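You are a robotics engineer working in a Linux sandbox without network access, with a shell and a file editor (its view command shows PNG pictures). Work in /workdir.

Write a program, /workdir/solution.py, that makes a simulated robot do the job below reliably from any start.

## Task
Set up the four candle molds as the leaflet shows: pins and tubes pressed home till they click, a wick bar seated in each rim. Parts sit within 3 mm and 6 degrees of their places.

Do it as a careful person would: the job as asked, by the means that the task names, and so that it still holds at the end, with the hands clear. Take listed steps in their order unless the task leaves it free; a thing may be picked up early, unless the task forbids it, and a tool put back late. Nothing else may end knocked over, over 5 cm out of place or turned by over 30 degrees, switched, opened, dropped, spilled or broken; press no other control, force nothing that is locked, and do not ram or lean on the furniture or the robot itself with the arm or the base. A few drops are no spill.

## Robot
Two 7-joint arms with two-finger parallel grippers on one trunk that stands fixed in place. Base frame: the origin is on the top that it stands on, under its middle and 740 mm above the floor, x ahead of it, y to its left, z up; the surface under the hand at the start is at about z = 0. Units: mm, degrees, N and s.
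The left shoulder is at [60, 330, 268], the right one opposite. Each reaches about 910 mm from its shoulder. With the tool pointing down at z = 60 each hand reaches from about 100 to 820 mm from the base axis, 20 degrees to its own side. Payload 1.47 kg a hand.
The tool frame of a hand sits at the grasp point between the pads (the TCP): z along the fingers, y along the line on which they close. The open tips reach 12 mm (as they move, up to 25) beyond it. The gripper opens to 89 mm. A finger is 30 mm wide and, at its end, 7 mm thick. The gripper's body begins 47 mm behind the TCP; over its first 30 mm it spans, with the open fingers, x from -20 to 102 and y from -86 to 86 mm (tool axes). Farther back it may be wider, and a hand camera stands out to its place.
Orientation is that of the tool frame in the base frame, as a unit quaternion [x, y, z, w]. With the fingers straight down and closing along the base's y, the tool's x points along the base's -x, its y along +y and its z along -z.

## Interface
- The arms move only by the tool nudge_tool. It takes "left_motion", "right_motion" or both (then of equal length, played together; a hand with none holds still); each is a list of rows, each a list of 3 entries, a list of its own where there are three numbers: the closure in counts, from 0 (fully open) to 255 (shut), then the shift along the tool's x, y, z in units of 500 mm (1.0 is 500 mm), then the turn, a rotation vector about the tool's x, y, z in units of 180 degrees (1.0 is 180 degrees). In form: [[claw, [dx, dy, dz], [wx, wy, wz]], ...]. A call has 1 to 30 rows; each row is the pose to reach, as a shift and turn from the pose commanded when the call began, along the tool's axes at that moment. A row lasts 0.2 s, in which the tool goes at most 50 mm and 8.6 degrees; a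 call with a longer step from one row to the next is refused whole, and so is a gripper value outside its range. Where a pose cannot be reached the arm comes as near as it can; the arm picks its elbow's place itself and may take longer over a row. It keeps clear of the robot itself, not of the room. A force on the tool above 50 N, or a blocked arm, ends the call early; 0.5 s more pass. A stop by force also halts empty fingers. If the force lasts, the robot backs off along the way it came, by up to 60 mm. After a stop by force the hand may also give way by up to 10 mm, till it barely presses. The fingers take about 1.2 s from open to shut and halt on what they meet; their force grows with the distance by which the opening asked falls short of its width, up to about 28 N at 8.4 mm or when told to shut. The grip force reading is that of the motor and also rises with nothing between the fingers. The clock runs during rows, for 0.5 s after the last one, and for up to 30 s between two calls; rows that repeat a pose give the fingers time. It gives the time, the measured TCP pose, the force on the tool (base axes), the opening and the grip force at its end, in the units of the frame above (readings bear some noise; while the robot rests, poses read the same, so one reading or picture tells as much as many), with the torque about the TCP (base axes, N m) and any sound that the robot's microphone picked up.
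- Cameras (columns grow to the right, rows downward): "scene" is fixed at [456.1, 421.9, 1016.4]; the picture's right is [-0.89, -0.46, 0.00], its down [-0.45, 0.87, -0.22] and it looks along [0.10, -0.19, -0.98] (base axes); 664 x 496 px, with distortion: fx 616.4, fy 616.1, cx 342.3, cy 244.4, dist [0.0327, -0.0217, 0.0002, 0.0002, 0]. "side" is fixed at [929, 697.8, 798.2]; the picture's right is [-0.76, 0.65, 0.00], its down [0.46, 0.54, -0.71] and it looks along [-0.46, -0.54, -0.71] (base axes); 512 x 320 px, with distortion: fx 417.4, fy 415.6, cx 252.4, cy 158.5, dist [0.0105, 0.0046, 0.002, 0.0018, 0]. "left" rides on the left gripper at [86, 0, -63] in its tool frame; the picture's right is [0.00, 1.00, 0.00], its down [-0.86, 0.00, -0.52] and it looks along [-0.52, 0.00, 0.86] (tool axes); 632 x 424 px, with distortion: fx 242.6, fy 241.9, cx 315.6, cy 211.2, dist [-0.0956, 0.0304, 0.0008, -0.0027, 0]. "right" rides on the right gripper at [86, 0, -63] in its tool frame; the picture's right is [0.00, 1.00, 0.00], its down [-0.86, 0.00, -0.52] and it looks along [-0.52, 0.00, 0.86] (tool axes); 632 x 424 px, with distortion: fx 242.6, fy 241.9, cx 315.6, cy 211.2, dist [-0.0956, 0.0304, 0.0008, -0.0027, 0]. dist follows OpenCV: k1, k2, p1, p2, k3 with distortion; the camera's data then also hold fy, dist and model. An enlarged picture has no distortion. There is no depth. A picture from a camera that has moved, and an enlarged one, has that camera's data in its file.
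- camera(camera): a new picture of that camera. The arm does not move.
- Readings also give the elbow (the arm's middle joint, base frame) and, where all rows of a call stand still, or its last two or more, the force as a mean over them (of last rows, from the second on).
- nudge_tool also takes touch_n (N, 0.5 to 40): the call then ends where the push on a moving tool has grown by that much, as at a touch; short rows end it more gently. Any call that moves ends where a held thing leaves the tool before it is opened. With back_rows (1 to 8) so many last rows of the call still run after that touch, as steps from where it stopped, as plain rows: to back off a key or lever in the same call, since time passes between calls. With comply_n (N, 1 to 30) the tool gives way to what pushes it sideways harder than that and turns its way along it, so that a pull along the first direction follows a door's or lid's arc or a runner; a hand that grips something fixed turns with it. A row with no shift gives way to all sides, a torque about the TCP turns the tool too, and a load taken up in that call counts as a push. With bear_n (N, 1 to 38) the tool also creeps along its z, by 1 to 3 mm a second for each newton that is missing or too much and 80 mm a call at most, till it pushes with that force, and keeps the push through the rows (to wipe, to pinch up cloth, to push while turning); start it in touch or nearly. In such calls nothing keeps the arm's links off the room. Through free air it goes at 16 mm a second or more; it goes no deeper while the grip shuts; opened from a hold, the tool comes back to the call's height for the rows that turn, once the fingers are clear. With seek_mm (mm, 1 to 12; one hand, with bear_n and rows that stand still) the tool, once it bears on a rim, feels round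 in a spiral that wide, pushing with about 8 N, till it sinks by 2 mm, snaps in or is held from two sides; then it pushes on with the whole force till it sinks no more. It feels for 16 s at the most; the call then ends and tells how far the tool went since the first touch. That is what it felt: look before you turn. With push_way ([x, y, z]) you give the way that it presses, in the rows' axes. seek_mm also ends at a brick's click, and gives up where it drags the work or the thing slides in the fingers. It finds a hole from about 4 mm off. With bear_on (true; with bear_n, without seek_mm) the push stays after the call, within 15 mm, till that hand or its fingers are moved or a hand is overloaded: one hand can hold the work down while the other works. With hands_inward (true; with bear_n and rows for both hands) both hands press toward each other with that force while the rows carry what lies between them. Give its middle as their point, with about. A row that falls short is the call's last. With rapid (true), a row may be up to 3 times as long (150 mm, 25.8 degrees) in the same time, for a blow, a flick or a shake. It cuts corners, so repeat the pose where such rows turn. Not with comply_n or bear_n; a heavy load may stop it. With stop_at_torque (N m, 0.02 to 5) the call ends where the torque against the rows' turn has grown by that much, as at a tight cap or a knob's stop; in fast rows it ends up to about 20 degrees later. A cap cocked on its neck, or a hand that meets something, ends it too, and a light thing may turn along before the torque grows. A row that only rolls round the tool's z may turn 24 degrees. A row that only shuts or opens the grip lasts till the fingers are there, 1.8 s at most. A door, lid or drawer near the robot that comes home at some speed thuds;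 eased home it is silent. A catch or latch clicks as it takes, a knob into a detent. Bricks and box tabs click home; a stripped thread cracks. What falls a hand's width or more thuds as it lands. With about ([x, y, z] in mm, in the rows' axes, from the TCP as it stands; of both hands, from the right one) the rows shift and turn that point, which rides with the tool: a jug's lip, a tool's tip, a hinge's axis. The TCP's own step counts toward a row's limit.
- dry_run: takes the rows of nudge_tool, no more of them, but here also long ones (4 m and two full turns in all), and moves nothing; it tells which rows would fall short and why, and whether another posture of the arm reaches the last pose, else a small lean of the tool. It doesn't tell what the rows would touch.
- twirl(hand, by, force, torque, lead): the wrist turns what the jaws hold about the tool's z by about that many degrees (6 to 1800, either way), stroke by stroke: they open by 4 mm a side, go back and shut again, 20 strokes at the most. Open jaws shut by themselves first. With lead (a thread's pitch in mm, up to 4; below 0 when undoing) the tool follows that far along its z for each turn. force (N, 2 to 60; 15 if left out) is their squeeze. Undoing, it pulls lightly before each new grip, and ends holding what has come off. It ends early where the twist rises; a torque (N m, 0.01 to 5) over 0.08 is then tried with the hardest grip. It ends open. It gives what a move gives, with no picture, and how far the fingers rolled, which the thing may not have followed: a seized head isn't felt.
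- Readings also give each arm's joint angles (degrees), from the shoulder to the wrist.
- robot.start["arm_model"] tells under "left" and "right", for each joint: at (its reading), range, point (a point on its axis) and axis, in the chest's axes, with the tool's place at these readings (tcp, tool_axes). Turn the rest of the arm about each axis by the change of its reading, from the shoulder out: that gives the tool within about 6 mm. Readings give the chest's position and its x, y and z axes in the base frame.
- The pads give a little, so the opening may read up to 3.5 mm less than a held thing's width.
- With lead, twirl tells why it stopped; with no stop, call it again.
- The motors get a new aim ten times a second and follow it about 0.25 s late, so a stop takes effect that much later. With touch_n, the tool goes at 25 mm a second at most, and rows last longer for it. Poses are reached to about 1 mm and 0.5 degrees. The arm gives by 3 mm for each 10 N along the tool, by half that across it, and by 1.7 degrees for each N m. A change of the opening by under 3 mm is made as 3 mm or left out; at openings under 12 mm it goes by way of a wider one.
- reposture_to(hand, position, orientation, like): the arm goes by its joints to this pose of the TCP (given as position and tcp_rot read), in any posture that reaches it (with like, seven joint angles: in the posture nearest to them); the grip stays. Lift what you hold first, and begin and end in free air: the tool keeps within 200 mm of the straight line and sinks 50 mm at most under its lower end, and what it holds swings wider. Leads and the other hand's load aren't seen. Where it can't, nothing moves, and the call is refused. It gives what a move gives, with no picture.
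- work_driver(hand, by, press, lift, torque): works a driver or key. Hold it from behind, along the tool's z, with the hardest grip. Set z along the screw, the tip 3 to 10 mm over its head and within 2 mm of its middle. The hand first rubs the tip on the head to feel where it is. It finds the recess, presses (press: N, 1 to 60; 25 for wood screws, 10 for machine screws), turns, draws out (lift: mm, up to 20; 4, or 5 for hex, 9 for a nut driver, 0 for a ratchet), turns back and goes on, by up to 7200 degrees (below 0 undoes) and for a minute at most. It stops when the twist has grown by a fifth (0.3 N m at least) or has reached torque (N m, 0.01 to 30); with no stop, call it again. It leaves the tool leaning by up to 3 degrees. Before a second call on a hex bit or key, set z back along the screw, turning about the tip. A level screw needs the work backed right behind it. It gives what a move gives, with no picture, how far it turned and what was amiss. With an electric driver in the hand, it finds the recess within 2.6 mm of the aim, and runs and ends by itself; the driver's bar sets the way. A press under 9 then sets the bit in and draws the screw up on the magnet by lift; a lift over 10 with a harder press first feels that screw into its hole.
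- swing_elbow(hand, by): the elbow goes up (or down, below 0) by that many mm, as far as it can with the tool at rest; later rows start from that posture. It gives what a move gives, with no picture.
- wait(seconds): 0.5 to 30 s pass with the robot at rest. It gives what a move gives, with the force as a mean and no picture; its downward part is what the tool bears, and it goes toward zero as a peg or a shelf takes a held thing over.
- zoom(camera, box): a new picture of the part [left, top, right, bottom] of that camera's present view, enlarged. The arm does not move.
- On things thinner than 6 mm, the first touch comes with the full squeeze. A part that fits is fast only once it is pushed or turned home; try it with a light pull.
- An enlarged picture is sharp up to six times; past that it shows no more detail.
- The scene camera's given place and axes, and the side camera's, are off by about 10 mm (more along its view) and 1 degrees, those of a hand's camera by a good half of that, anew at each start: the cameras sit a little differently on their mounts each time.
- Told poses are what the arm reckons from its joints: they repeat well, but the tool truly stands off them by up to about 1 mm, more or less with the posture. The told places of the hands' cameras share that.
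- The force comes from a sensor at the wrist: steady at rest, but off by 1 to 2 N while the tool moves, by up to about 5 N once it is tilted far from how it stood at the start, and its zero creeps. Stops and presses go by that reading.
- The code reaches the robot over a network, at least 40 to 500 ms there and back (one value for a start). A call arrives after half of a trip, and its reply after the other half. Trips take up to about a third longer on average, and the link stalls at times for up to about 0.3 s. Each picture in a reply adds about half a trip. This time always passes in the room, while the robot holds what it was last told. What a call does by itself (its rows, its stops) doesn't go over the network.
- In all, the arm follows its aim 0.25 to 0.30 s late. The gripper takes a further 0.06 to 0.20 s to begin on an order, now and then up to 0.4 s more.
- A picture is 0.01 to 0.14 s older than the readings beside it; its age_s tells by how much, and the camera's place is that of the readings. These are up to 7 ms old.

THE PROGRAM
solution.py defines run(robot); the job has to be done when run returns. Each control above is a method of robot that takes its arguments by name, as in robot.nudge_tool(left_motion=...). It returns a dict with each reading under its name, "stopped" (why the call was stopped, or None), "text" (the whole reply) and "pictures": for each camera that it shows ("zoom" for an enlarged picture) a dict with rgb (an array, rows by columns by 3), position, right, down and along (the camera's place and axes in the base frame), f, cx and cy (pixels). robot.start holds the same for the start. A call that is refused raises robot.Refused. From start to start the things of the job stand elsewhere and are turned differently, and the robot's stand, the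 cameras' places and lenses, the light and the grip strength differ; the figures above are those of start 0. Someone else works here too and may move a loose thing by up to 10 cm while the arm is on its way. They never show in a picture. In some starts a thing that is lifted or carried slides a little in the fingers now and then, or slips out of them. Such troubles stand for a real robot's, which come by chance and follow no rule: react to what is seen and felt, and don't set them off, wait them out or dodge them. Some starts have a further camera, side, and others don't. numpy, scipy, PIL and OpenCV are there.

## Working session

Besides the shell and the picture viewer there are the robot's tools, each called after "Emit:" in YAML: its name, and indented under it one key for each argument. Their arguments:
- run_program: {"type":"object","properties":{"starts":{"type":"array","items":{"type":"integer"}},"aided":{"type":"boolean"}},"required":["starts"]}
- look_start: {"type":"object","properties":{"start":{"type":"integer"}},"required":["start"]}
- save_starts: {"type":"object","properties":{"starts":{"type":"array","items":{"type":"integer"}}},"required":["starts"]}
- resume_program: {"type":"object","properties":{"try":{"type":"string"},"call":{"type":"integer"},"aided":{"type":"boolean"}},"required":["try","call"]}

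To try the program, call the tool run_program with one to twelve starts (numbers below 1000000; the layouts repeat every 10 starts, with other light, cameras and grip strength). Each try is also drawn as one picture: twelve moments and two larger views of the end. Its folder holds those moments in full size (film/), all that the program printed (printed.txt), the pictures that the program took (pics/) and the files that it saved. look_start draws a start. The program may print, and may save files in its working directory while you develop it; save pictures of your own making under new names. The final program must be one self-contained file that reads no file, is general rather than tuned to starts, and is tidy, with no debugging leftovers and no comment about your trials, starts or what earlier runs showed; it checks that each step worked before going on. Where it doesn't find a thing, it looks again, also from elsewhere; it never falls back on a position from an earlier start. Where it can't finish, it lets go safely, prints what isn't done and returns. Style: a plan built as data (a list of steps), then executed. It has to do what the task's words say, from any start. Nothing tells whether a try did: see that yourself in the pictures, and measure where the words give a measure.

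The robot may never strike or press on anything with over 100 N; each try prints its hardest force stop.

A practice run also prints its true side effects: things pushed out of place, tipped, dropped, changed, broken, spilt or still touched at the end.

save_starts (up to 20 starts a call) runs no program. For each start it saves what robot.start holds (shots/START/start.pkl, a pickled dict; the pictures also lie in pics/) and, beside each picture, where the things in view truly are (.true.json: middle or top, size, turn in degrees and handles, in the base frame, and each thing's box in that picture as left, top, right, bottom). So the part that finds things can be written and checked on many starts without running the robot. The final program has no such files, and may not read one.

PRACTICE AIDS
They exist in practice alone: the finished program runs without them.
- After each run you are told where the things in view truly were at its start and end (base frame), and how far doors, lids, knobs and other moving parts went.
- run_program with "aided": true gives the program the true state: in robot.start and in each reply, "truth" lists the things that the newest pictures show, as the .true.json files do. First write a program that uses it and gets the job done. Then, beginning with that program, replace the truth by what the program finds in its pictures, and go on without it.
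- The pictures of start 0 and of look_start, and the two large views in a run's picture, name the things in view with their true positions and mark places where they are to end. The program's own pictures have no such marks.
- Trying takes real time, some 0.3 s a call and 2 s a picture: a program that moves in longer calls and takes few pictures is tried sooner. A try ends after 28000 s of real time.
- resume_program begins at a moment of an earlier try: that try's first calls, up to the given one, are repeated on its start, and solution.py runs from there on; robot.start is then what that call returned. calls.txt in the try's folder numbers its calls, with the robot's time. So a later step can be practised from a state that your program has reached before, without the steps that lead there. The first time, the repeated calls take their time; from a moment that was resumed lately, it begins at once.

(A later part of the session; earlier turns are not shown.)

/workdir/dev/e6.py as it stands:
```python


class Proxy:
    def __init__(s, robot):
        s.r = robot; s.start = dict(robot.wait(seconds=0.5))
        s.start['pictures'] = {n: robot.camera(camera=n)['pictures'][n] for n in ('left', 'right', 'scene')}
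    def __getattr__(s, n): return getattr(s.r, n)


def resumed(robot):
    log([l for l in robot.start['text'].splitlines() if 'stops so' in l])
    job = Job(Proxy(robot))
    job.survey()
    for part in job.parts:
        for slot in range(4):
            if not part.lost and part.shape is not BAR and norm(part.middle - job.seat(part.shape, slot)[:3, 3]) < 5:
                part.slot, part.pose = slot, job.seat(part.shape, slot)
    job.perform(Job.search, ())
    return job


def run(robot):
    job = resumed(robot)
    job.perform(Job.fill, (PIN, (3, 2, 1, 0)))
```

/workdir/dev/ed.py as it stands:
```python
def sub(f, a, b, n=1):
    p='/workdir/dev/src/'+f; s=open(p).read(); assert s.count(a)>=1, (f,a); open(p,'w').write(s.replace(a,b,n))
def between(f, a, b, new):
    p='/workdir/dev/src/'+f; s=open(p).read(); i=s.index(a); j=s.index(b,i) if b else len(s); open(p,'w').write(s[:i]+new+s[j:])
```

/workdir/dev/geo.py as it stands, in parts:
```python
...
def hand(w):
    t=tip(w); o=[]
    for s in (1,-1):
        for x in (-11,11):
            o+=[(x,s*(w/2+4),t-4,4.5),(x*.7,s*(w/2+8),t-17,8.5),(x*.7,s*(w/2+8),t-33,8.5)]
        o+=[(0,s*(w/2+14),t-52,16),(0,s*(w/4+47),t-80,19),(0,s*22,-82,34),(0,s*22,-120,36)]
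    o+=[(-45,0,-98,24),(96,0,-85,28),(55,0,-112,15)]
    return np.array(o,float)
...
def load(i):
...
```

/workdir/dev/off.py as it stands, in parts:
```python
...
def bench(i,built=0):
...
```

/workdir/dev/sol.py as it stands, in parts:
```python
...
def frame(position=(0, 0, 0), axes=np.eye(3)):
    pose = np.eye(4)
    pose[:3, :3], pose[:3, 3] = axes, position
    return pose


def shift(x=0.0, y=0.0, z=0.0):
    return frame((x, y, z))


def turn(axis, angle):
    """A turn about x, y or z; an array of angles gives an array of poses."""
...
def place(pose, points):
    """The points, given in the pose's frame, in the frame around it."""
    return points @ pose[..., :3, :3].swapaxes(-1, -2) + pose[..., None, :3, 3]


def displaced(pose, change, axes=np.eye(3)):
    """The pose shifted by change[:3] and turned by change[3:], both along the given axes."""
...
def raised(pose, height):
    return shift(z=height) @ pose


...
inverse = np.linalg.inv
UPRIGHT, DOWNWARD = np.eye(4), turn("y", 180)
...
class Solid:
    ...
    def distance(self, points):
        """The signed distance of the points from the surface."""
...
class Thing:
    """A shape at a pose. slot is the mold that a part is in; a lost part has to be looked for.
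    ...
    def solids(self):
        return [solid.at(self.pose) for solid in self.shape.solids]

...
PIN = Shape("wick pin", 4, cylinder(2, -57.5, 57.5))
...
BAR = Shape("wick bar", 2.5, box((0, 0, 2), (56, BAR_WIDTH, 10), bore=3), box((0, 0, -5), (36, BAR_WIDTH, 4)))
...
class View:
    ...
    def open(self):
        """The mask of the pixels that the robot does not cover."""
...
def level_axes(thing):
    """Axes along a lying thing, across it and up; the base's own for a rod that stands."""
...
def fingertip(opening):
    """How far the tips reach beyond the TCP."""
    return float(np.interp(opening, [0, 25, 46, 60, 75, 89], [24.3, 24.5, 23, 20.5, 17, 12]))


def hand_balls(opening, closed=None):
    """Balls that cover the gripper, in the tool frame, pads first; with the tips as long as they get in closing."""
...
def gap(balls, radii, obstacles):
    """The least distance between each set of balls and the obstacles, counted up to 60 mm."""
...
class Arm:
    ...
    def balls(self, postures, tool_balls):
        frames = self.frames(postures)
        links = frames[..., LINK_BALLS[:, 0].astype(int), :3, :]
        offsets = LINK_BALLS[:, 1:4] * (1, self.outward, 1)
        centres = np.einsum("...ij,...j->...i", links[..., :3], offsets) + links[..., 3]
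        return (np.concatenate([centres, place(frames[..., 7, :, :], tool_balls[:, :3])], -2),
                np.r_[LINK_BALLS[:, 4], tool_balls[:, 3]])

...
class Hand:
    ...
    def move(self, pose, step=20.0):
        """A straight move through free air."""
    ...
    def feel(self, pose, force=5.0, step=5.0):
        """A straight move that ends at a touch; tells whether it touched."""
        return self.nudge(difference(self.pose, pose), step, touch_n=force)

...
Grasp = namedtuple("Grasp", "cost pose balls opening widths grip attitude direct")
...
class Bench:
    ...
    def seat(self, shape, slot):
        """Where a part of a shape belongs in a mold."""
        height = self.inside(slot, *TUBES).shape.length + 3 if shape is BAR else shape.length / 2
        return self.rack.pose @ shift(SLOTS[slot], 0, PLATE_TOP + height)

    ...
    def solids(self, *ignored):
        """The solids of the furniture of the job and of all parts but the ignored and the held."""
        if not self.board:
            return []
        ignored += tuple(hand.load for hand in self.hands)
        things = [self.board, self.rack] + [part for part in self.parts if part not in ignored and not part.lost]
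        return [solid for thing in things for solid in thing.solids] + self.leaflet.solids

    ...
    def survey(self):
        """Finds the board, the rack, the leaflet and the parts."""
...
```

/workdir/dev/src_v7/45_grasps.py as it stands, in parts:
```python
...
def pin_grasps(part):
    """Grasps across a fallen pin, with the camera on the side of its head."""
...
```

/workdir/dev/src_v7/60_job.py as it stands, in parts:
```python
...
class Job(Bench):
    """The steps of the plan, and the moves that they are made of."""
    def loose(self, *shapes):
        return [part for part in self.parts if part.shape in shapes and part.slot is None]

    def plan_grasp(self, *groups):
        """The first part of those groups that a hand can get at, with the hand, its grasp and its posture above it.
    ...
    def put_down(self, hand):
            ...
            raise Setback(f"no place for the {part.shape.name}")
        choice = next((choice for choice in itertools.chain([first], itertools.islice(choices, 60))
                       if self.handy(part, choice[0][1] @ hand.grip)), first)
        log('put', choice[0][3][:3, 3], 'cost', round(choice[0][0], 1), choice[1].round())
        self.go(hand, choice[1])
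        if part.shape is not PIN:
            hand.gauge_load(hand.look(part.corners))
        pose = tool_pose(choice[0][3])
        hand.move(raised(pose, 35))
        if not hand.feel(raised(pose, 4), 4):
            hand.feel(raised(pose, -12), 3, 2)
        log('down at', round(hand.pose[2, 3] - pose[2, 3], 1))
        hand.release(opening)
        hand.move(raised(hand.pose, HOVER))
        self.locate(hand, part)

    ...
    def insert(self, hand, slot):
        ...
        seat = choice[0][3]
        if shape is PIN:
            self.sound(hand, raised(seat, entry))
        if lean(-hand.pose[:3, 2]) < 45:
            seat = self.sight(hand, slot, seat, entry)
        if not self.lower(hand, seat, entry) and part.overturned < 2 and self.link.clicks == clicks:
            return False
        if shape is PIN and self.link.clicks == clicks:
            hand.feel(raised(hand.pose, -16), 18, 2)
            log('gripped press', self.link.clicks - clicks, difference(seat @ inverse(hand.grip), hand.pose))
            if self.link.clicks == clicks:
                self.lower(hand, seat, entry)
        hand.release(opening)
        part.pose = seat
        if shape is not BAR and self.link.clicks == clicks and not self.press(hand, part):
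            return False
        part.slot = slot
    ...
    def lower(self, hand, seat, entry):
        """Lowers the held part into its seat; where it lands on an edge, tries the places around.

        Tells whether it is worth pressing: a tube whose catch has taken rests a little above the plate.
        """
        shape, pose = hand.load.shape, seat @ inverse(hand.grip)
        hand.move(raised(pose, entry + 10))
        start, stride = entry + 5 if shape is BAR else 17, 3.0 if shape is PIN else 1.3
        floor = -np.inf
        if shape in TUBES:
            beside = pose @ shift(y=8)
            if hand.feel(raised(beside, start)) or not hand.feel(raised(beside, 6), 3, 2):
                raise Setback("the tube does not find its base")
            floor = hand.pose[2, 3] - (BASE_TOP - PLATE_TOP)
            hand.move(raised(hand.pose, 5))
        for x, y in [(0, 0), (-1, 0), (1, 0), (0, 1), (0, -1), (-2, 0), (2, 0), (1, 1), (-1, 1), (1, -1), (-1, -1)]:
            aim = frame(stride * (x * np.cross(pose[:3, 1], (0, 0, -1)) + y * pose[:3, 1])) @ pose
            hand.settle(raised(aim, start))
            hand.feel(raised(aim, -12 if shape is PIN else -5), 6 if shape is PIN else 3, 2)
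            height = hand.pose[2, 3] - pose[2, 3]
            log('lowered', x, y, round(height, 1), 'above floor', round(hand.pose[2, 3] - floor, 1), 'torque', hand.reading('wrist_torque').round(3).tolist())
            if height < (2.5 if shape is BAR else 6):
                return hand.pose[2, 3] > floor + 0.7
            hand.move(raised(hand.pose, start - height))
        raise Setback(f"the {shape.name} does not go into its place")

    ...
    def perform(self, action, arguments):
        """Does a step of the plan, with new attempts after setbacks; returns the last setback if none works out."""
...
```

View /workdir/dev/ev2.png

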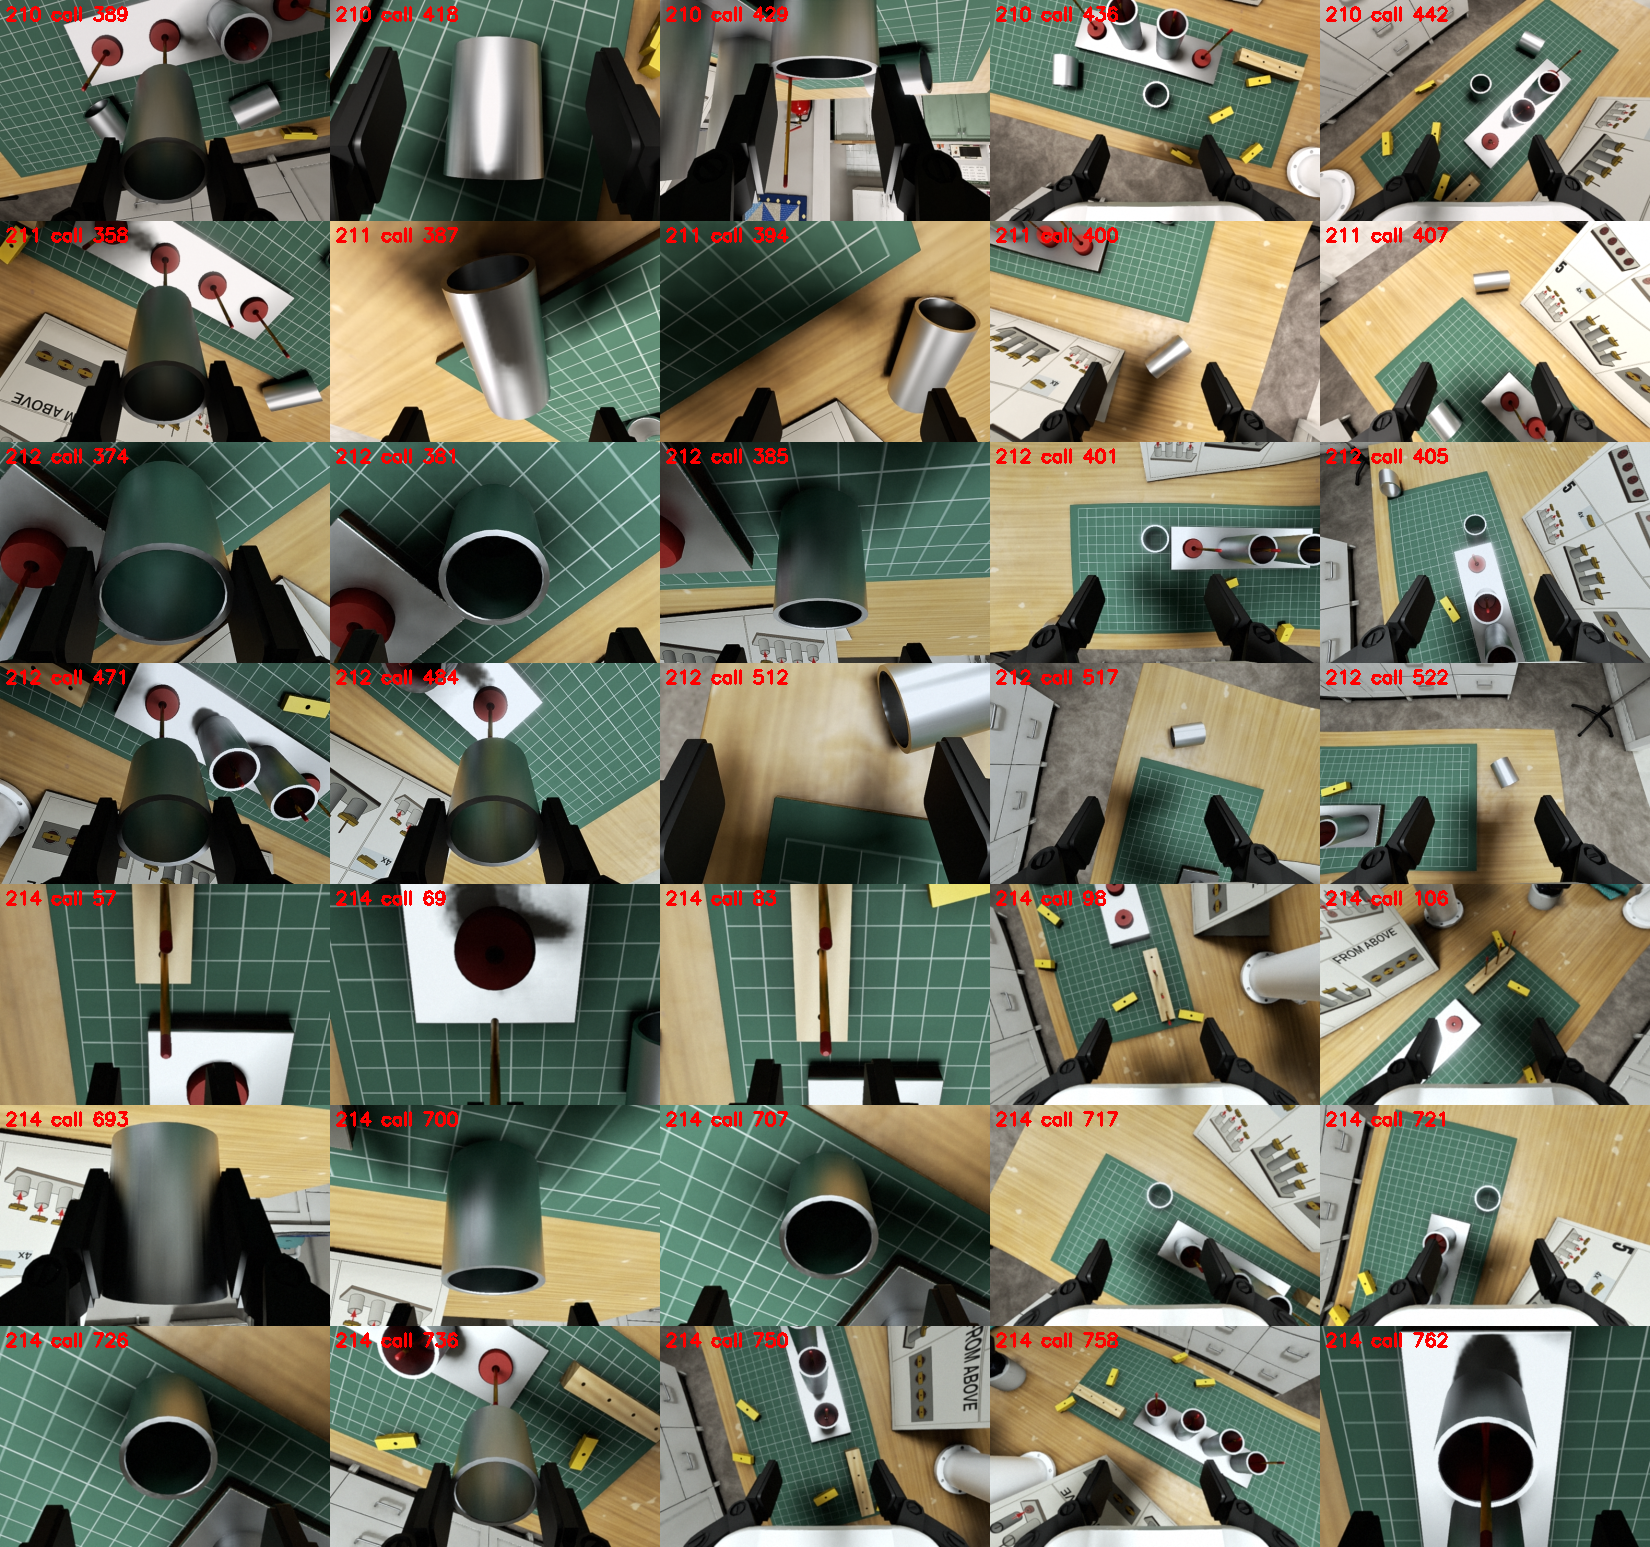

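```bash
cd /workdir
cat > solution.py <<'E'
def run(robot):
    print([l[:200] for l in robot.start['text'].splitlines() if not l.startswith(('chest', 'truth')) and 'joint' not in l and 'elbow' not in l and 'rot' not in l and 'torque' not in l])
E
```

```text
(no output)
```

Emit:
resume_program:
  try: "038_start210"
  call: 430
  aided: false

```text
start 210: the program ran to its end; ended at 695 s after 0 calls; force stops 0; side effects: mould tube0 is still touched; picture: runs/042_start210/film.png
truly, at the start (base frame, mm): wick bar middle [351.0, 257.0, 15.0], turned 41.0 degrees; wick bar middle [247.0, 325.0, 15.0], turned 56.0 degrees; wick bar middle [410.0, 373.0, 9.0], turned -16.0 degrees; wick bar middle [283.0, 155.0, 15.0], turned -154.0 degrees; wick pin middle [335.0, 118.0, 66.0], turned -180.0 degrees; short mold tube middle [487.0, 287.0, 31.0], turned 107.0 degrees; wick pin middle [295.0, 118.0, 66.0], turned -180.0 degrees; tall mold tube middle [833.0, 58.0, 31.0], turned -90.0 degrees; wick pin middle [255.0, 118.0, 66.0], turned -180.0 degrees; tall mold tube middle [825.0, 187.0, 31.0], turned 20.0 degrees; wick pin middle [215.0, 118.0, 66.0], turned -180.0 degrees; short mold tube middle [708.0, 258.0, 31.0], turned -167.0 degrees; candle mold leaflet middle [544.0, -103.0, 133.0], turned -174.0 degrees; mold rack middle [550.0, 152.0, 22.0], turned -180.0 degrees; work board middle [550.0, 202.0, 17.0], turned -180.0 degrees
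truly, at the end (base frame, mm): wick bar middle [351.0, 257.0, 15.0], turned 41.0 degrees; wick bar middle [247.0, 325.0, 15.0], turned 56.0 degrees; wick bar middle [410.0, 373.0, 9.0], turned -16.0 degrees; wick bar middle [283.0, 155.0, 15.0], turned -154.0 degrees; wick pin middle [664.0, 153.0, 82.0], turned -7.0 degrees; short mold tube middle [505.0, 252.0, 59.0], turned 71.0 degrees; wick pin middle [586.0, 153.0, 82.0], turned -175.0 degrees; tall mold tube middle [586.0, 153.0, 69.0], turned -43.0 degrees; wick pin middle [508.0, 153.0, 82.0], turned 179.0 degrees; tall mold tube middle [578.0, 267.0, 32.0], turned -180.0 degrees; wick pin middle [430.0, 154.0, 82.0], turned -180.0 degrees; short mold tube middle [710.0, 259.0, 32.0], turned -168.0 degrees; work board middle [550.0, 202.0, 17.0], turned -180.0 degrees; mold rack middle [547.0, 153.0, 22.0], turned 180.0 degrees; candle mold leaflet middle [544.0, -103.0, 133.0], turned -174.0 degrees
['t: 694.6', 'left_position: [490.0, 258.3, 69.1]', 'left_wrist_force: [0.8, 0.3, -0.9]', 'left_gripper_width: 46.6', 'left_finger_force: 26.9', 'right_position: [184.7, -595.8, 368.6]', 'right_wrist_force: [-0.1, -0.3, 0.6]', 'right_gripper_width: 88.8', 'right_finger_force: 0.0']
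```

```bash
cd /workdir/dev; python - <<'E'
from ed import *
sub('60_job.py','''        hand.move(raised(pose, 35))
        if not hand.feel(raised(pose, 4), 4):
''','''        if not any(hand.feel(raised(pose, height), 4) for height in (35, 4)):
''')
sub('60_job.py','hand.feel(raised(hand.pose, -16), 18, 2)','hand.feel(raised(hand.pose, -16), 18, 1)')
E
sh build.sh; cat > t54.py <<'E'
from off import *
import sys
def make(offs,depths,cap=9):
    def pg(part):
        level = frame(part.middle, level_axes(part))
        for offset, (beyond, cost), opening in itertools.product(offs, depths, (18, 11)):
            pose = level @ shift(offset, 0, fingertip(opening) - beyond) @ turn("x", 180)
            yield Grasp(cost + min(abs(offset - 32) / 20,cap) + (opening < 15) / 2, pose, hand_balls(opening), opening,
                        (2.5, 6), inverse(pose) @ part.pose, frame(axes=part.pose[:3, :3]), offset > -20)
    return pg
V={'old':make((32,15,45,0,-15),((8,-.8),(4,-.4),(0,0),(-1.5,.15))),
   'a':make((32,15,45,0,-15,-30),((8,0),(4,.2),(0,.6),(-1.5,1.5))),
   'b':make(range(48,-41,-8),((8,0),(4,.2),(2,.5),(0,1),(-1.5,2))),
   'c':make(range(48,-41,-8),((8,0),(4,.2),(2,.5),(0,1.5),(-1.5,3)),2)}
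rng=np.random.default_rng(int(sys.argv[1])); j=bench(1)
pins=j.loose(PIN); part=pins[0]
for p,s in zip(pins[1:],(3,2,1)): p.pose=j.seat(PIN,s); p.slot=s
S=j.solids(part); line=np.outer(np.linspace(-57,57,58),(0,0,1))
def sample(flat):
    while 1:
        low=j.rack.pose@shift(rng.uniform(-230,200),rng.uniform(-130,130),10.05)@turn('z',rng.uniform(0,360))
        for tilt in np.arange(0,35,.25):
            P=low@turn('y',90-tilt)@shift(z=57.5); g=np.min([s.distance(place(P,line)) for s in S],0)-2
            if g.min()>-.05: break
        else: continue
        if (tilt==0)==flat and (flat or g[29:].min()<.4): return P@(DOWNWARD if rng.random()<.5 else UPRIGHT),tilt
res={k:[] for k in V}
for n in range(30):
    P,tilt=sample(n%5==0); row=[]
    noise=[(displaced(P,rng.normal(size=6)*(.4,.4,.9,.7,.7,.3))) for _ in range(10)]
    for k,f in V.items():
        sol.pin_grasps=f; j.misses=[]; out=(10,0)
        for a in range(10):
            part.pose=noise[a]
            try: _,h,g,q=j.plan_grasp([part])
            except Setback: continue
            loc=place(inverse(P),(g.pose@shift(z=24.4))[None,:3,3])[0]; off=loc[2]
            level=frame(P[:3,3],level_axes(Thing(PIN,P)))
            T=level@shift(off,0,24.4-.7)@turn('x',180)
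            if gap(place(T,g.balls[:,:3]),g.balls[:,3],S)>-.2: out=(a,round(off)); break
            j.misses.append(g.pose)
        res[k].append(out); row.append(out)
    print(round(tilt),row) if max(r[0] for r in row) else None
for k,r in res.items():
    r=np.array(r); print(k,'misses',r[:,0].sum(),'never',(r[:,0]==10).sum(),'low holds',(r[:,1]<5).sum(),'flat offs',r[::5,1])
E
(python t54.py 1 > o1.txt & python t54.py 2 > o2.txt; wait); cat o1.txt o2.txt
```

```text
12 [(10, 0), (1, -30), (0, -24), (0, -32)]
15 [(10, 0), (1, 15), (1, 8), (1, 8)]
11 [(10, 0), (0, -30), (0, -32), (0, -32)]
16 [(1, -14), (0, -16), (0, -25), (0, -41)]
6 [(5, 15), (5, 15), (0, 9), (0, 9)]
old misses 36 never 3 low holds 10 flat offs [32 33 33 32 14 14]
a misses 7 never 0 low holds 8 flat offs [32 33 33 32 14 14]
b misses 1 never 0 low holds 7 flat offs [32 41 33 32 15 23]
c misses 1 never 0 low holds 7 flat offs [32 41 33 32 15 23]
24 [(1, 0), (1, 0), (0, 8), (0, 8)]
23 [(10, 0), (10, 0), (10, 0), (10, 0)]
15 [(1, 0), (1, 0), (0, 16), (0, -24)]
13 [(10, 0), (1, -30), (0, -24), (0, -24)]
old misses 22 never 2 low holds 11 flat offs [33 33  0 15 31 32]
a misses 13 never 1 low holds 10 flat offs [33 33  0 15 31 32]
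b misses 10 never 1 low holds 6 flat offs [33 33  0  8 31 32]
c misses 10 never 1 low holds 7 flat offs [33 33  0  8 31 32]
```

```bash
cd /workdir/dev; python - <<'E'
from ed import *
between('45_grasps.py','def pin_grasps','def side_grasps','''def pin_grasps(part):
    """Grasps across a fallen pin, with the camera on the side of its head; best where the tips get well past it."""
    level = frame(part.middle, level_axes(part))
    for offset, (beyond, cost), opening in itertools.product(
            range(48, -41, -8), [(8, 0), (4, 0.2), (2, 0.5), (0, 1), (-1.5, 2)], (18, 11)):
        pose = level @ shift(offset, 0, fingertip(opening) - beyond) @ turn("x", 180)
        yield Grasp(cost + abs(offset - 32) / 20 + (opening < 15) / 2, pose, hand_balls(opening), opening,
                    (2.5, 6), inverse(pose) @ part.pose, inverse(level) @ part.pose, offset > -20)


''')
E
sh exp.sh e6.py
```

```text
(no output)
```

Emit:
resume_program:
  try: "038_start211"
  call: 146
  aided: true

```text
start 211: the program ran to its end; ended at 840 s after 385 calls; force stops 0; side effects: none; picture: runs/043_start211/film.png
truly, at the start (base frame, mm): wick bar middle [344.0, -186.0, 15.0], turned -153.0 degrees; wick bar middle [453.0, 100.0, 15.0], turned 9.0 degrees; wick bar middle [547.0, -23.0, 15.0], turned 112.0 degrees; wick bar middle [257.0, -25.0, 9.0], turned -114.0 degrees; wick pin middle [391.0, -153.0, 66.0], turned 135.0 degrees; short mold tube middle [789.0, -328.0, 31.0], turned 42.0 degrees; wick pin middle [363.0, -125.0, 66.0], turned 135.0 degrees; tall mold tube middle [711.0, -565.0, 31.0], turned -70.0 degrees; wick pin middle [335.0, -97.0, 66.0], turned 135.0 degrees; tall mold tube middle [646.0, -498.0, 31.0], turned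 6.0 degrees; wick pin middle [306.0, -68.0, 66.0], turned 135.0 degrees; short mold tube middle [851.0, -378.0, 31.0], turned 135.0 degrees; candle mold leaflet middle [395.0, -515.0, 133.0], turned 133.0 degrees; mold rack middle [567.0, -281.0, 22.0], turned 135.0 degrees; work board middle [602.0, -246.0, 17.0], turned 135.0 degrees
truly, at the end (base frame, mm): wick bar middle [345.0, -186.0, 15.0], turned -153.0 degrees; wick bar middle [453.0, 101.0, 15.0], turned 9.0 degrees; wick bar middle [551.0, -22.0, 15.0], turned 105.0 degrees; wick bar middle [257.0, -25.0, 9.0], turned -114.0 degrees; wick pin middle [370.0, -123.0, 107.0], turned 27.0 degrees; short mold tube middle [789.0, -328.0, 32.0], turned 42.0 degrees; wick pin middle [440.0, -87.0, 102.0], turned 28.0 degrees; tall mold tube middle [707.0, -568.0, 31.0], turned -70.0 degrees; wick pin middle [509.0, -52.0, 97.0], turned 27.0 degrees; tall mold tube middle [646.0, -498.0, 31.0], turned 6.0 degrees; wick pin middle [462.0, -147.0, 10.0], turned 62.0 degrees; short mold tube middle [852.0, -378.0, 32.0], turned 136.0 degrees; work board middle [603.0, -246.0, 17.0], turned 135.0 degrees; mold rack middle [471.0, -72.0, 40.0], turned 27.0 degrees; candle mold leaflet middle [195.0, -706.0, 45.0], turned 132.0 degrees
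```

```bash
cd /workdir; f=$(ls -d runs/0*_start211 | tail -1)/log.txt; echo $f; n=$(grep -n "STEP fill" $f | head -1 | cut -d: -f1); tail -n +$n $f | grep -v -E "repos| camera | zoom |^recheck|^claim" | sed 's/  */ /g' | cut -c1-135 | head -70
```

```text
runs/043_start211/log.txt
=== STEP fill ['wick pin', (3, 2, 1, 0)] 0 call 58
grasp wick pin [ 594.7 -308.4 82.3] y-50.6 t0.6 T[595.0, -309.0, 82.0] y135.0 t0 cost 0.0 tilt 1 open 24 (2.5, 6) True [ -2. 15. 5. 105
 . 60 nudge r [595.4, -309.1, 186.4] F [-0.4, 0.2, 0.3] w 24.0
locate wick pin [ 594.2 -308.1 82.3] y3.8 t0.1 T[595.0, -309.0, 82.0] y135.0 t0 0.72 moved [-0.5 0.3 -0.1]
grasp wick pin [ 594.2 -308.1 82.3] y3.8 t0.1 T[595.0, -309.0, 82.0] y135.0 t0 cost 0.0 tilt 0 open 24 (2.5, 6) True [ -0. 14. 3. 106. 
 . 63 nudge r [594.1, -307.6, 187.2] F [-0.4, 0.3, 0.1] w 24.0
 . 64 nudge r 4 [594.1, -308.2, 139.5] F [-0.3, 0.3, 0.3] w 24.0
 . 65 nudge r 3 [594.9, -308.4, 132.2] F [-0.4, 0.5, 0.2] w 24.0
 . 66 nudge r [594.7, -308.6, 132.2] F [-0.9, -0.3, 0.3] w 3.6
 . 67 nudge r [594.6, -308.7, 186.6] F [-0.4, 0.5, -9.7] w 3.6
fill wick pin 2 [ -1. 15. 3. 106. -1. 59. -132.]
 . 69 nudge r [602.0, -301.6, 182.7] F [-0.3, 0.3, -9.6] w 3.6
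 . 70 nudge r 4 [602.6, -301.4, 160.0] F [-0.2, -0.3, -8.2] w 3.6 stopped in row 7 (right hand): the force on the tool changed by as mu
SLID 16.5
 . 71 nudge r [602.1, -301.5, 170.4] F [-0.4, 0.4, -9.2] w 3.6
 . 72 nudge r [616.5, -330.0, 171.1] F [-0.6, 0.5, -8.7] w 3.6
tip merit 0.8
tip -25.1 1.4
 . 75 nudge r [614.4, -331.1, 169.8] F [-0.2, 0.3, -9.4] w 3.6
tip merit 0.76
tip -25.8 -4.0
 . 78 nudge r [615.9, -326.5, 169.7] F [0.0, 0.5, -9.7] w 3.6
tip merit 0.75
tip -8.1 -0.2
mold [2.4 3.4 0. ] 0.09
!!! SETBACK the mold is not where it was
=== STEP fill ['wick pin', (3, 2, 1, 0)] 1 call 80
 . 81 nudge r [616.8, -326.9, 290.1] F [0.1, 0.3, -9.7] w 3.6
!!! SETBACK no place to look from
=== STEP fill ['wick pin', (3, 2, 1, 0)] 2 call 101
!!! SETBACK the part slipped out of the fingers
=== STEP fill ['wick pin', (3, 2, 1, 0)] 3 call 109
!!! SETBACK the arm met something on its way
=== STEP fill ['wick pin', (3, 2, 1, 0)] 4 call 110
 . 118 nudge r [336.4, -48.6, 281.8] F [-0.6, 0.0, 0.5] w 88.5
!!! SETBACK the rack is not seen clearly enough to gauge the camera
=== STEP fill ['wick pin', (3, 2, 1, 0)] 5 call 158
!!! SETBACK the rack is not seen clearly enough to gauge the camera
=== STEP fill ['wick pin', (3, 2, 1, 0)] 6 call 210
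!!! SETBACK the rack is not seen clearly enough to gauge the camera
=== STEP fill ['wick pin', (3, 2, 1, 0)] 7 call 258
!!! SETBACK the rack is not seen clearly enough to gauge the camera
=== STEP fill ['wick pin', (3, 2, 1, 0)] 8 call 308
!!! SETBACK the rack is not seen clearly enough to gauge the camera
=== STEP fill ['wick pin', (3, 2, 1, 0)] 9 call 359
!!! SETBACK no place to look from
real 506 cpu 46 calls 381 shots 98
```

```bash
cd /workdir; grep -E "^(claim wick pin|=== STEP s)" runs/043_start211/log.txt | sed 's/  */ /g' | cut -c1-120 | head; for d in runs/035_* runs/034_*; do echo -n "$(grep -c 'heard.*snap' $d/log.txt) "; done; echo; cd dev; python - <<'E'
from ed import *
sub('60_job.py','''        shape, pose = hand.load.shape, seat @ inverse(hand.grip)
        hand.move(raised(pose, entry + 10))''','''        shape, pose, clicks = hand.load.shape, seat @ inverse(hand.grip), self.link.clicks
        hand.move(raised(pose, entry + 10))''')
sub('60_job.py','''            if height < (2.5 if shape is BAR else 6):''','''            if height < (2.5 if shape is BAR else 6) or self.link.clicks > clicks:''')
s=open('e6.py').read()
s=s.replace("    job.perform(Job.search, ())\n    return job","    return job").replace("    job.survey()\n","    job.survey()\n    job.perform(Job.search, ())\n")
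open('e6.py','w').write(s)
E
sh exp.sh e6.py
```

```text
claim wick pin [ 649.8 -364. 82.3] y103.4 t0.4 T[650.0, -364.0, 82.0] y135.0 t0 0.73
claim wick pin [ 538.9 -254. 81.9] y2.5 t0.8 T[540.0, -254.0, 82.0] y135.0 t0 0.63
claim wick pin [ 595.7 -308.3 82.3] y-145.2 t1.6 T[595.0, -309.0, 82.0] y135.0 t0 0.38
=== STEP search [] 0 call 50
claim wick pin [ 465.8 -152.9 26.8] y-32.2 t71.8 T[466.0, -153.0, 25.0] y93.0 t74 0.78
claim wick pin [ 594.7 -308.4 82.3] y-50.6 t0.6 T[595.0, -309.0, 82.0] y135.0 t0 0.53
8 8 8 8 8 8 8 8 8 8 8 8 8 8 8 8 
```

Emit:
resume_program:
  try: "038_start211"
  call: 146
  aided: true

```text
start 211: the program ran to its end; ended at 477 s after 117 calls; force stops 0; side effects: none; picture: runs/044_start211/film.png
truly, at the start (base frame, mm): wick bar middle [344.0, -186.0, 15.0], turned -153.0 degrees; wick bar middle [453.0, 100.0, 15.0], turned 9.0 degrees; wick bar middle [547.0, -23.0, 15.0], turned 112.0 degrees; wick bar middle [257.0, -25.0, 9.0], turned -114.0 degrees; wick pin middle [391.0, -153.0, 66.0], turned 135.0 degrees; short mold tube middle [789.0, -328.0, 31.0], turned 42.0 degrees; wick pin middle [363.0, -125.0, 66.0], turned 135.0 degrees; tall mold tube middle [711.0, -565.0, 31.0], turned -70.0 degrees; wick pin middle [335.0, -97.0, 66.0], turned 135.0 degrees; tall mold tube middle [646.0, -498.0, 31.0], turned 6.0 degrees; wick pin middle [306.0, -68.0, 66.0], turned 135.0 degrees; short mold tube middle [851.0, -378.0, 31.0], turned 135.0 degrees; candle mold leaflet middle [395.0, -515.0, 133.0], turned 133.0 degrees; mold rack middle [567.0, -281.0, 22.0], turned 135.0 degrees; work board middle [602.0, -246.0, 17.0], turned 135.0 degrees
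truly, at the end (base frame, mm): wick bar middle [344.0, -186.0, 15.0], turned -153.0 degrees; wick bar middle [453.0, 100.0, 15.0], turned 9.0 degrees; wick bar middle [547.0, -23.0, 15.0], turned 112.0 degrees; wick bar middle [257.0, -25.0, 9.0], turned -114.0 degrees; wick pin middle [650.0, -364.0, 82.0], turned 135.0 degrees; short mold tube middle [789.0, -328.0, 32.0], turned 42.0 degrees; wick pin middle [595.0, -309.0, 82.0], turned 135.0 degrees; tall mold tube middle [707.0, -568.0, 31.0], turned -70.0 degrees; wick pin middle [540.0, -254.0, 82.0], turned 135.0 degrees; tall mold tube middle [646.0, -498.0, 31.0], turned 6.0 degrees; wick pin middle [484.0, -199.0, 82.0], turned 86.0 degrees; short mold tube middle [851.0, -378.0, 32.0], turned 135.0 degrees; mold rack middle [567.0, -281.0, 22.0], turned 135.0 degrees; work board middle [603.0, -246.0, 17.0], turned 135.0 degrees; candle mold leaflet middle [395.0, -515.0, 133.0], turned 133.0 degrees
```

```bash
cd /workdir; f=$(ls -d runs/0*_start211 | tail -1)/log.txt; echo $f; n=$(grep -n "STEP fill" $f | head -1 | cut -d: -f1); tail -n +$n $f | grep -v -E "repos| camera | zoom |^recheck|^claim" | sed 's/  */ /g' | cut -c1-125 | head -60
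```

```text
runs/044_start211/log.txt
=== STEP fill ['wick pin', (3, 2, 1, 0)] 0 call 59
grasp wick pin [ 465.9 -153.5 25.8] y-32.8 t70.1 T[466.0, -153.0, 25.0] y93.0 t74 cost 0.5 tilt 20 open 18 (2.5, 6) True [ 14
 . 66 nudge r [484.4, -166.0, 112.5] F [-0.6, 0.2, 0.4] w 18.0
locate wick pin [ 465.4 -153.2 24.9] y-31.9 t70.2 T[466.0, -153.0, 25.0] y93.0 t74 0.83 moved [-0.5 0.3 -0.9]
grasp wick pin [ 465.4 -153.2 24.9] y-31.9 t70.2 T[466.0, -153.0, 25.0] y93.0 t74 cost 0.5 tilt 20 open 18 (2.5, 6) True [ 11
 . 69 nudge r [484.7, -164.7, 112.2] F [-0.5, 0.3, 0.3] w 18.0
 . 70 nudge r 4 [484.1, -164.5, 64.8] F [-0.7, 0.4, 0.4] w 18.0
 . 71 nudge r 3 [484.4, -164.6, 59.5] F [-0.6, 0.8, 0.9] w 17.7 stopped in row 4 (right hand): the force on the tool changed 
 . 72 nudge r [484.3, -165.6, 59.6] F [-0.5, 0.4, 0.5] w 0.0
 . 73 nudge r [484.5, -165.1, 60.0] F [-0.1, 1.6, 1.0] w 17.7
 . 74 nudge r [484.1, -165.6, 114.7] F [-0.5, 0.5, 0.1] w 18.0
!!! SETBACK the fingers did not get round the wick pin
=== STEP fill ['wick pin', (3, 2, 1, 0)] 1 call 74
 . 75 nudge r [484.5, -165.0, 184.9] F [-0.6, 0.2, 0.2] w 18.0
 . 77 nudge r [404.8, -116.6, 190.6] F [-0.7, 0.3, 0.2] w 88.5
grasp wick pin [ 465.7 -152.6 24.6] y-34.6 t73.4 T[466.0, -153.0, 25.0] y92.0 t74 cost 2.1 tilt 17 open 18 (2.5, 6) True [ 31
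 . 93 nudge r [460.8, -149.0, 100.8] F [-0.4, 0.1, 0.6] w 18.3
locate wick pin [ 465. -152.7 23.9] y-34.1 t73.9 T[466.0, -153.0, 25.0] y92.0 t74 0.86 moved [-0.7 -0.1 -0.7]
grasp wick pin [ 465. -152.7 23.9] y-34.1 t73.9 T[466.0, -153.0, 25.0] y92.0 t74 cost 2.2 tilt 16 open 18 (2.5, 6) True [ 15.
 . 96 nudge r [465.3, -153.0, 105.5] F [-0.4, 0.4, 0.1] w 18.3
 . 97 nudge r 4 [465.9, -153.3, 57.1] F [-0.5, 0.3, 0.4] w 18.3
 . 98 nudge r 3 [465.8, -152.7, 50.3] F [-0.8, 0.1, 1.1] w 18.3 stopped in row 5 (right hand): the force on the tool changed 
 . 99 nudge r [465.7, -153.7, 50.1] F [-0.4, 0.5, 0.3] w 3.6
 . 100 nudge r [465.4, -153.8, 105.3] F [-0.3, 0.6, 0.1] w 3.6
fill wick pin 0 [ 62. 44. -14. 102. -54. 103. 147.]
 . 103 nudge r [467.3, -177.8, 141.2] F [-0.3, 0.3, 0.0] w 3.6
 . 104 nudge r 4 [467.1, -177.0, 104.9] F [-0.3, 0.3, 0.1] w 3.6
 . 105 nudge r [477.6, -174.5, 112.2] F [-0.5, 0.3, 0.0] w 3.6
 . 106 nudge r [477.5, -174.7, 107.3] F [-0.4, 0.1, 0.1] w 3.6
 . 107 nudge r [478.5, -174.7, 106.3] F [-0.3, 0.2, 0.0] w 3.6
 . 108 nudge r [477.5, -174.5, 107.2] F [-0.5, 0.2, -0.1] w 3.6
 . 109 nudge r [477.5, -175.7, 106.2] F [-0.4, 0.2, 0.0] w 3.6
 . 110 nudge r 6 [478.7, -175.0, 90.0] F [-0.3, 0.0, 1.4] w 3.3 stopped in row 12 (right hand): the force on the tool changed
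lowered 0 0 0.2 above floor inf torque [-0.09, 0.0, -0.02]
 . 111 nudge r 18 [478.2, -175.1, 88.6] F [-0.4, 0.3, 1.2] w 3.3 heard: snap stopped in row 10 (right hand): the force on the
gripped press 1 [ 0.4 -0.4 -1.2 -0.5 -0.3 -0.4]
 . 112 nudge r [478.3, -174.8, 88.3] F [-0.3, 0.0, -0.1] w 20.1
 . 113 nudge r [478.2, -174.7, 168.3] F [-0.4, -0.1, -0.2] w 20.1
FILLED wick pin [ 484.2 -198.7 81.5] y103.4 t0.0 T[466.0, -153.0, 25.0] y92.0 t74
real 203 cpu 37 calls 113 shots 16
```

```bash
cd /workdir && cat dev/final.py && python dev/final.py && wc solution.py && diff solution.py dev/final_036.py
```

```text
"""Makes the final solution.py from dev/src (drops the temporary log lines) and checks it."""
import ast, glob, re, builtins
text = ''.join(open(f).read() for f in sorted(glob.glob('/workdir/dev/src/*.py')))
lines = [l for l in text.splitlines(True) if not re.match(r'\s*(if spare < 6: )?log\(', l)]
text = ''.join(lines)
tree = ast.parse(text)
assert not re.search(r'(?<![\w.])(log|show|open)\(|_STATE', text.replace('def open(', '')), re.findall(r'.*(?<![\w.])(?:log|show|open)\(.*', text)
print('long', [(i + 1, len(l)) for i, l in enumerate(lines) if len(l.rstrip('\n')) > 120])
loads = {n.id for n in ast.walk(tree) if isinstance(n, ast.Name) and isinstance(n.ctx, ast.Load)} | {n.attr for n in ast.walk(tree) if isinstance(n, ast.Attribute) and isinstance(n.ctx, ast.Load)}
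for n in ast.walk(tree):
    if isinstance(n, (ast.FunctionDef, ast.ClassDef)) and n.name not in loads and not n.name.startswith('__'): print('unused def', n.name)
    if isinstance(n, ast.alias) and (n.asname or n.name) not in loads: print('unused import', n.name)
    if isinstance(n, ast.Name) and isinstance(n.ctx, ast.Store) and n.id not in loads and n.id != '_': print('unused name', n.id, n.lineno)
    if isinstance(n, ast.Attribute) and isinstance(n.ctx, ast.Store) and n.attr not in loads: print('unused attr', n.attr, n.lineno)
    if isinstance(n, ast.FunctionDef):
        L = {m.id for m in ast.walk(n) if isinstance(m, ast.Name) and isinstance(m.ctx, ast.Load)}
        S = {m.id for m in ast.walk(n) if isinstance(m, ast.Name) and isinstance(m.ctx, ast.Store)} | {a.arg for a in n.args.args}
        for v in S - L - {'_', 'self'}: print('unused local', n.name, v)
stores = {n.id for n in ast.walk(tree) if isinstance(n, ast.Name) and isinstance(n.ctx, ast.Store)} | {n.name for n in ast.walk(tree) if isinstance(n, (ast.FunctionDef, ast.ClassDef, ast.ExceptHandler))} | {(n.asname or n.name) for n in ast.walk(tree) if isinstance(n, ast.alias)} | {n.arg for n in ast.walk(tree) if isinstance(n, ast.arg)}
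print('undefined', {n.id for n in ast.walk(tree) if isinstance(n, ast.Name)} - stores - set(dir(builtins)))
open('/workdir/solution.py', 'w').write(text)
print(len(lines), 'lines')
long []
unused def run
undefined set()
1830 lines
 1830 11858 95089 solution.py
1161c1161
<     """Grasps across a fallen pin, with the camera on the side of its head; best where the tips get well past it."""
---
>     """Grasps across a fallen pin, with the camera on the side of its head."""
1163,1164c1163
<     for offset, (beyond, cost), opening in itertools.product(
<             range(48, -41, -8), [(8, 0), (4, 0.2), (2, 0.5), (0, 1), (-1.5, 2)], (18, 11)):
---
>     for offset, beyond, opening in itertools.product((32, 15, 45, 0, -15), (8, 4, 0, -1.5), (18, 11)):
1166,1167c1165,1166
<         yield Grasp(cost + abs(offset - 32) / 20 + (opening < 15) / 2, pose, hand_balls(opening), opening,
<                     (2.5, 6), inverse(pose) @ part.pose, inverse(level) @ part.pose, offset > -20)
---
>         yield Grasp(abs(offset - 32) / 20 - beyond / 10 + (opening < 15) / 2, pose, hand_balls(opening), opening,
>                     (2.5, 6), inverse(pose) @ part.pose, frame(axes=part.pose[:3, :3]), True)
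1561c1560,1561
<         if not any(hand.feel(raised(pose, height), 4) for height in (35, 4)):
---
>         hand.move(raised(pose, 35))
>         if not hand.feel(raised(pose, 4), 4):
1648c1648
<             hand.feel(raised(hand.pose, -16), 18, 1)
---
>             hand.feel(raised(hand.pose, -16), 18, 2)
1701c1701
<         shape, pose, clicks = hand.load.shape, seat @ inverse(hand.grip), self.link.clicks
---
>         shape, pose = hand.load.shape, seat @ inverse(hand.grip)
1716c1716
<             if height < (2.5 if shape is BAR else 6) or self.link.clicks > clicks:
---
>             if height < (2.5 if shape is BAR else 6):
```

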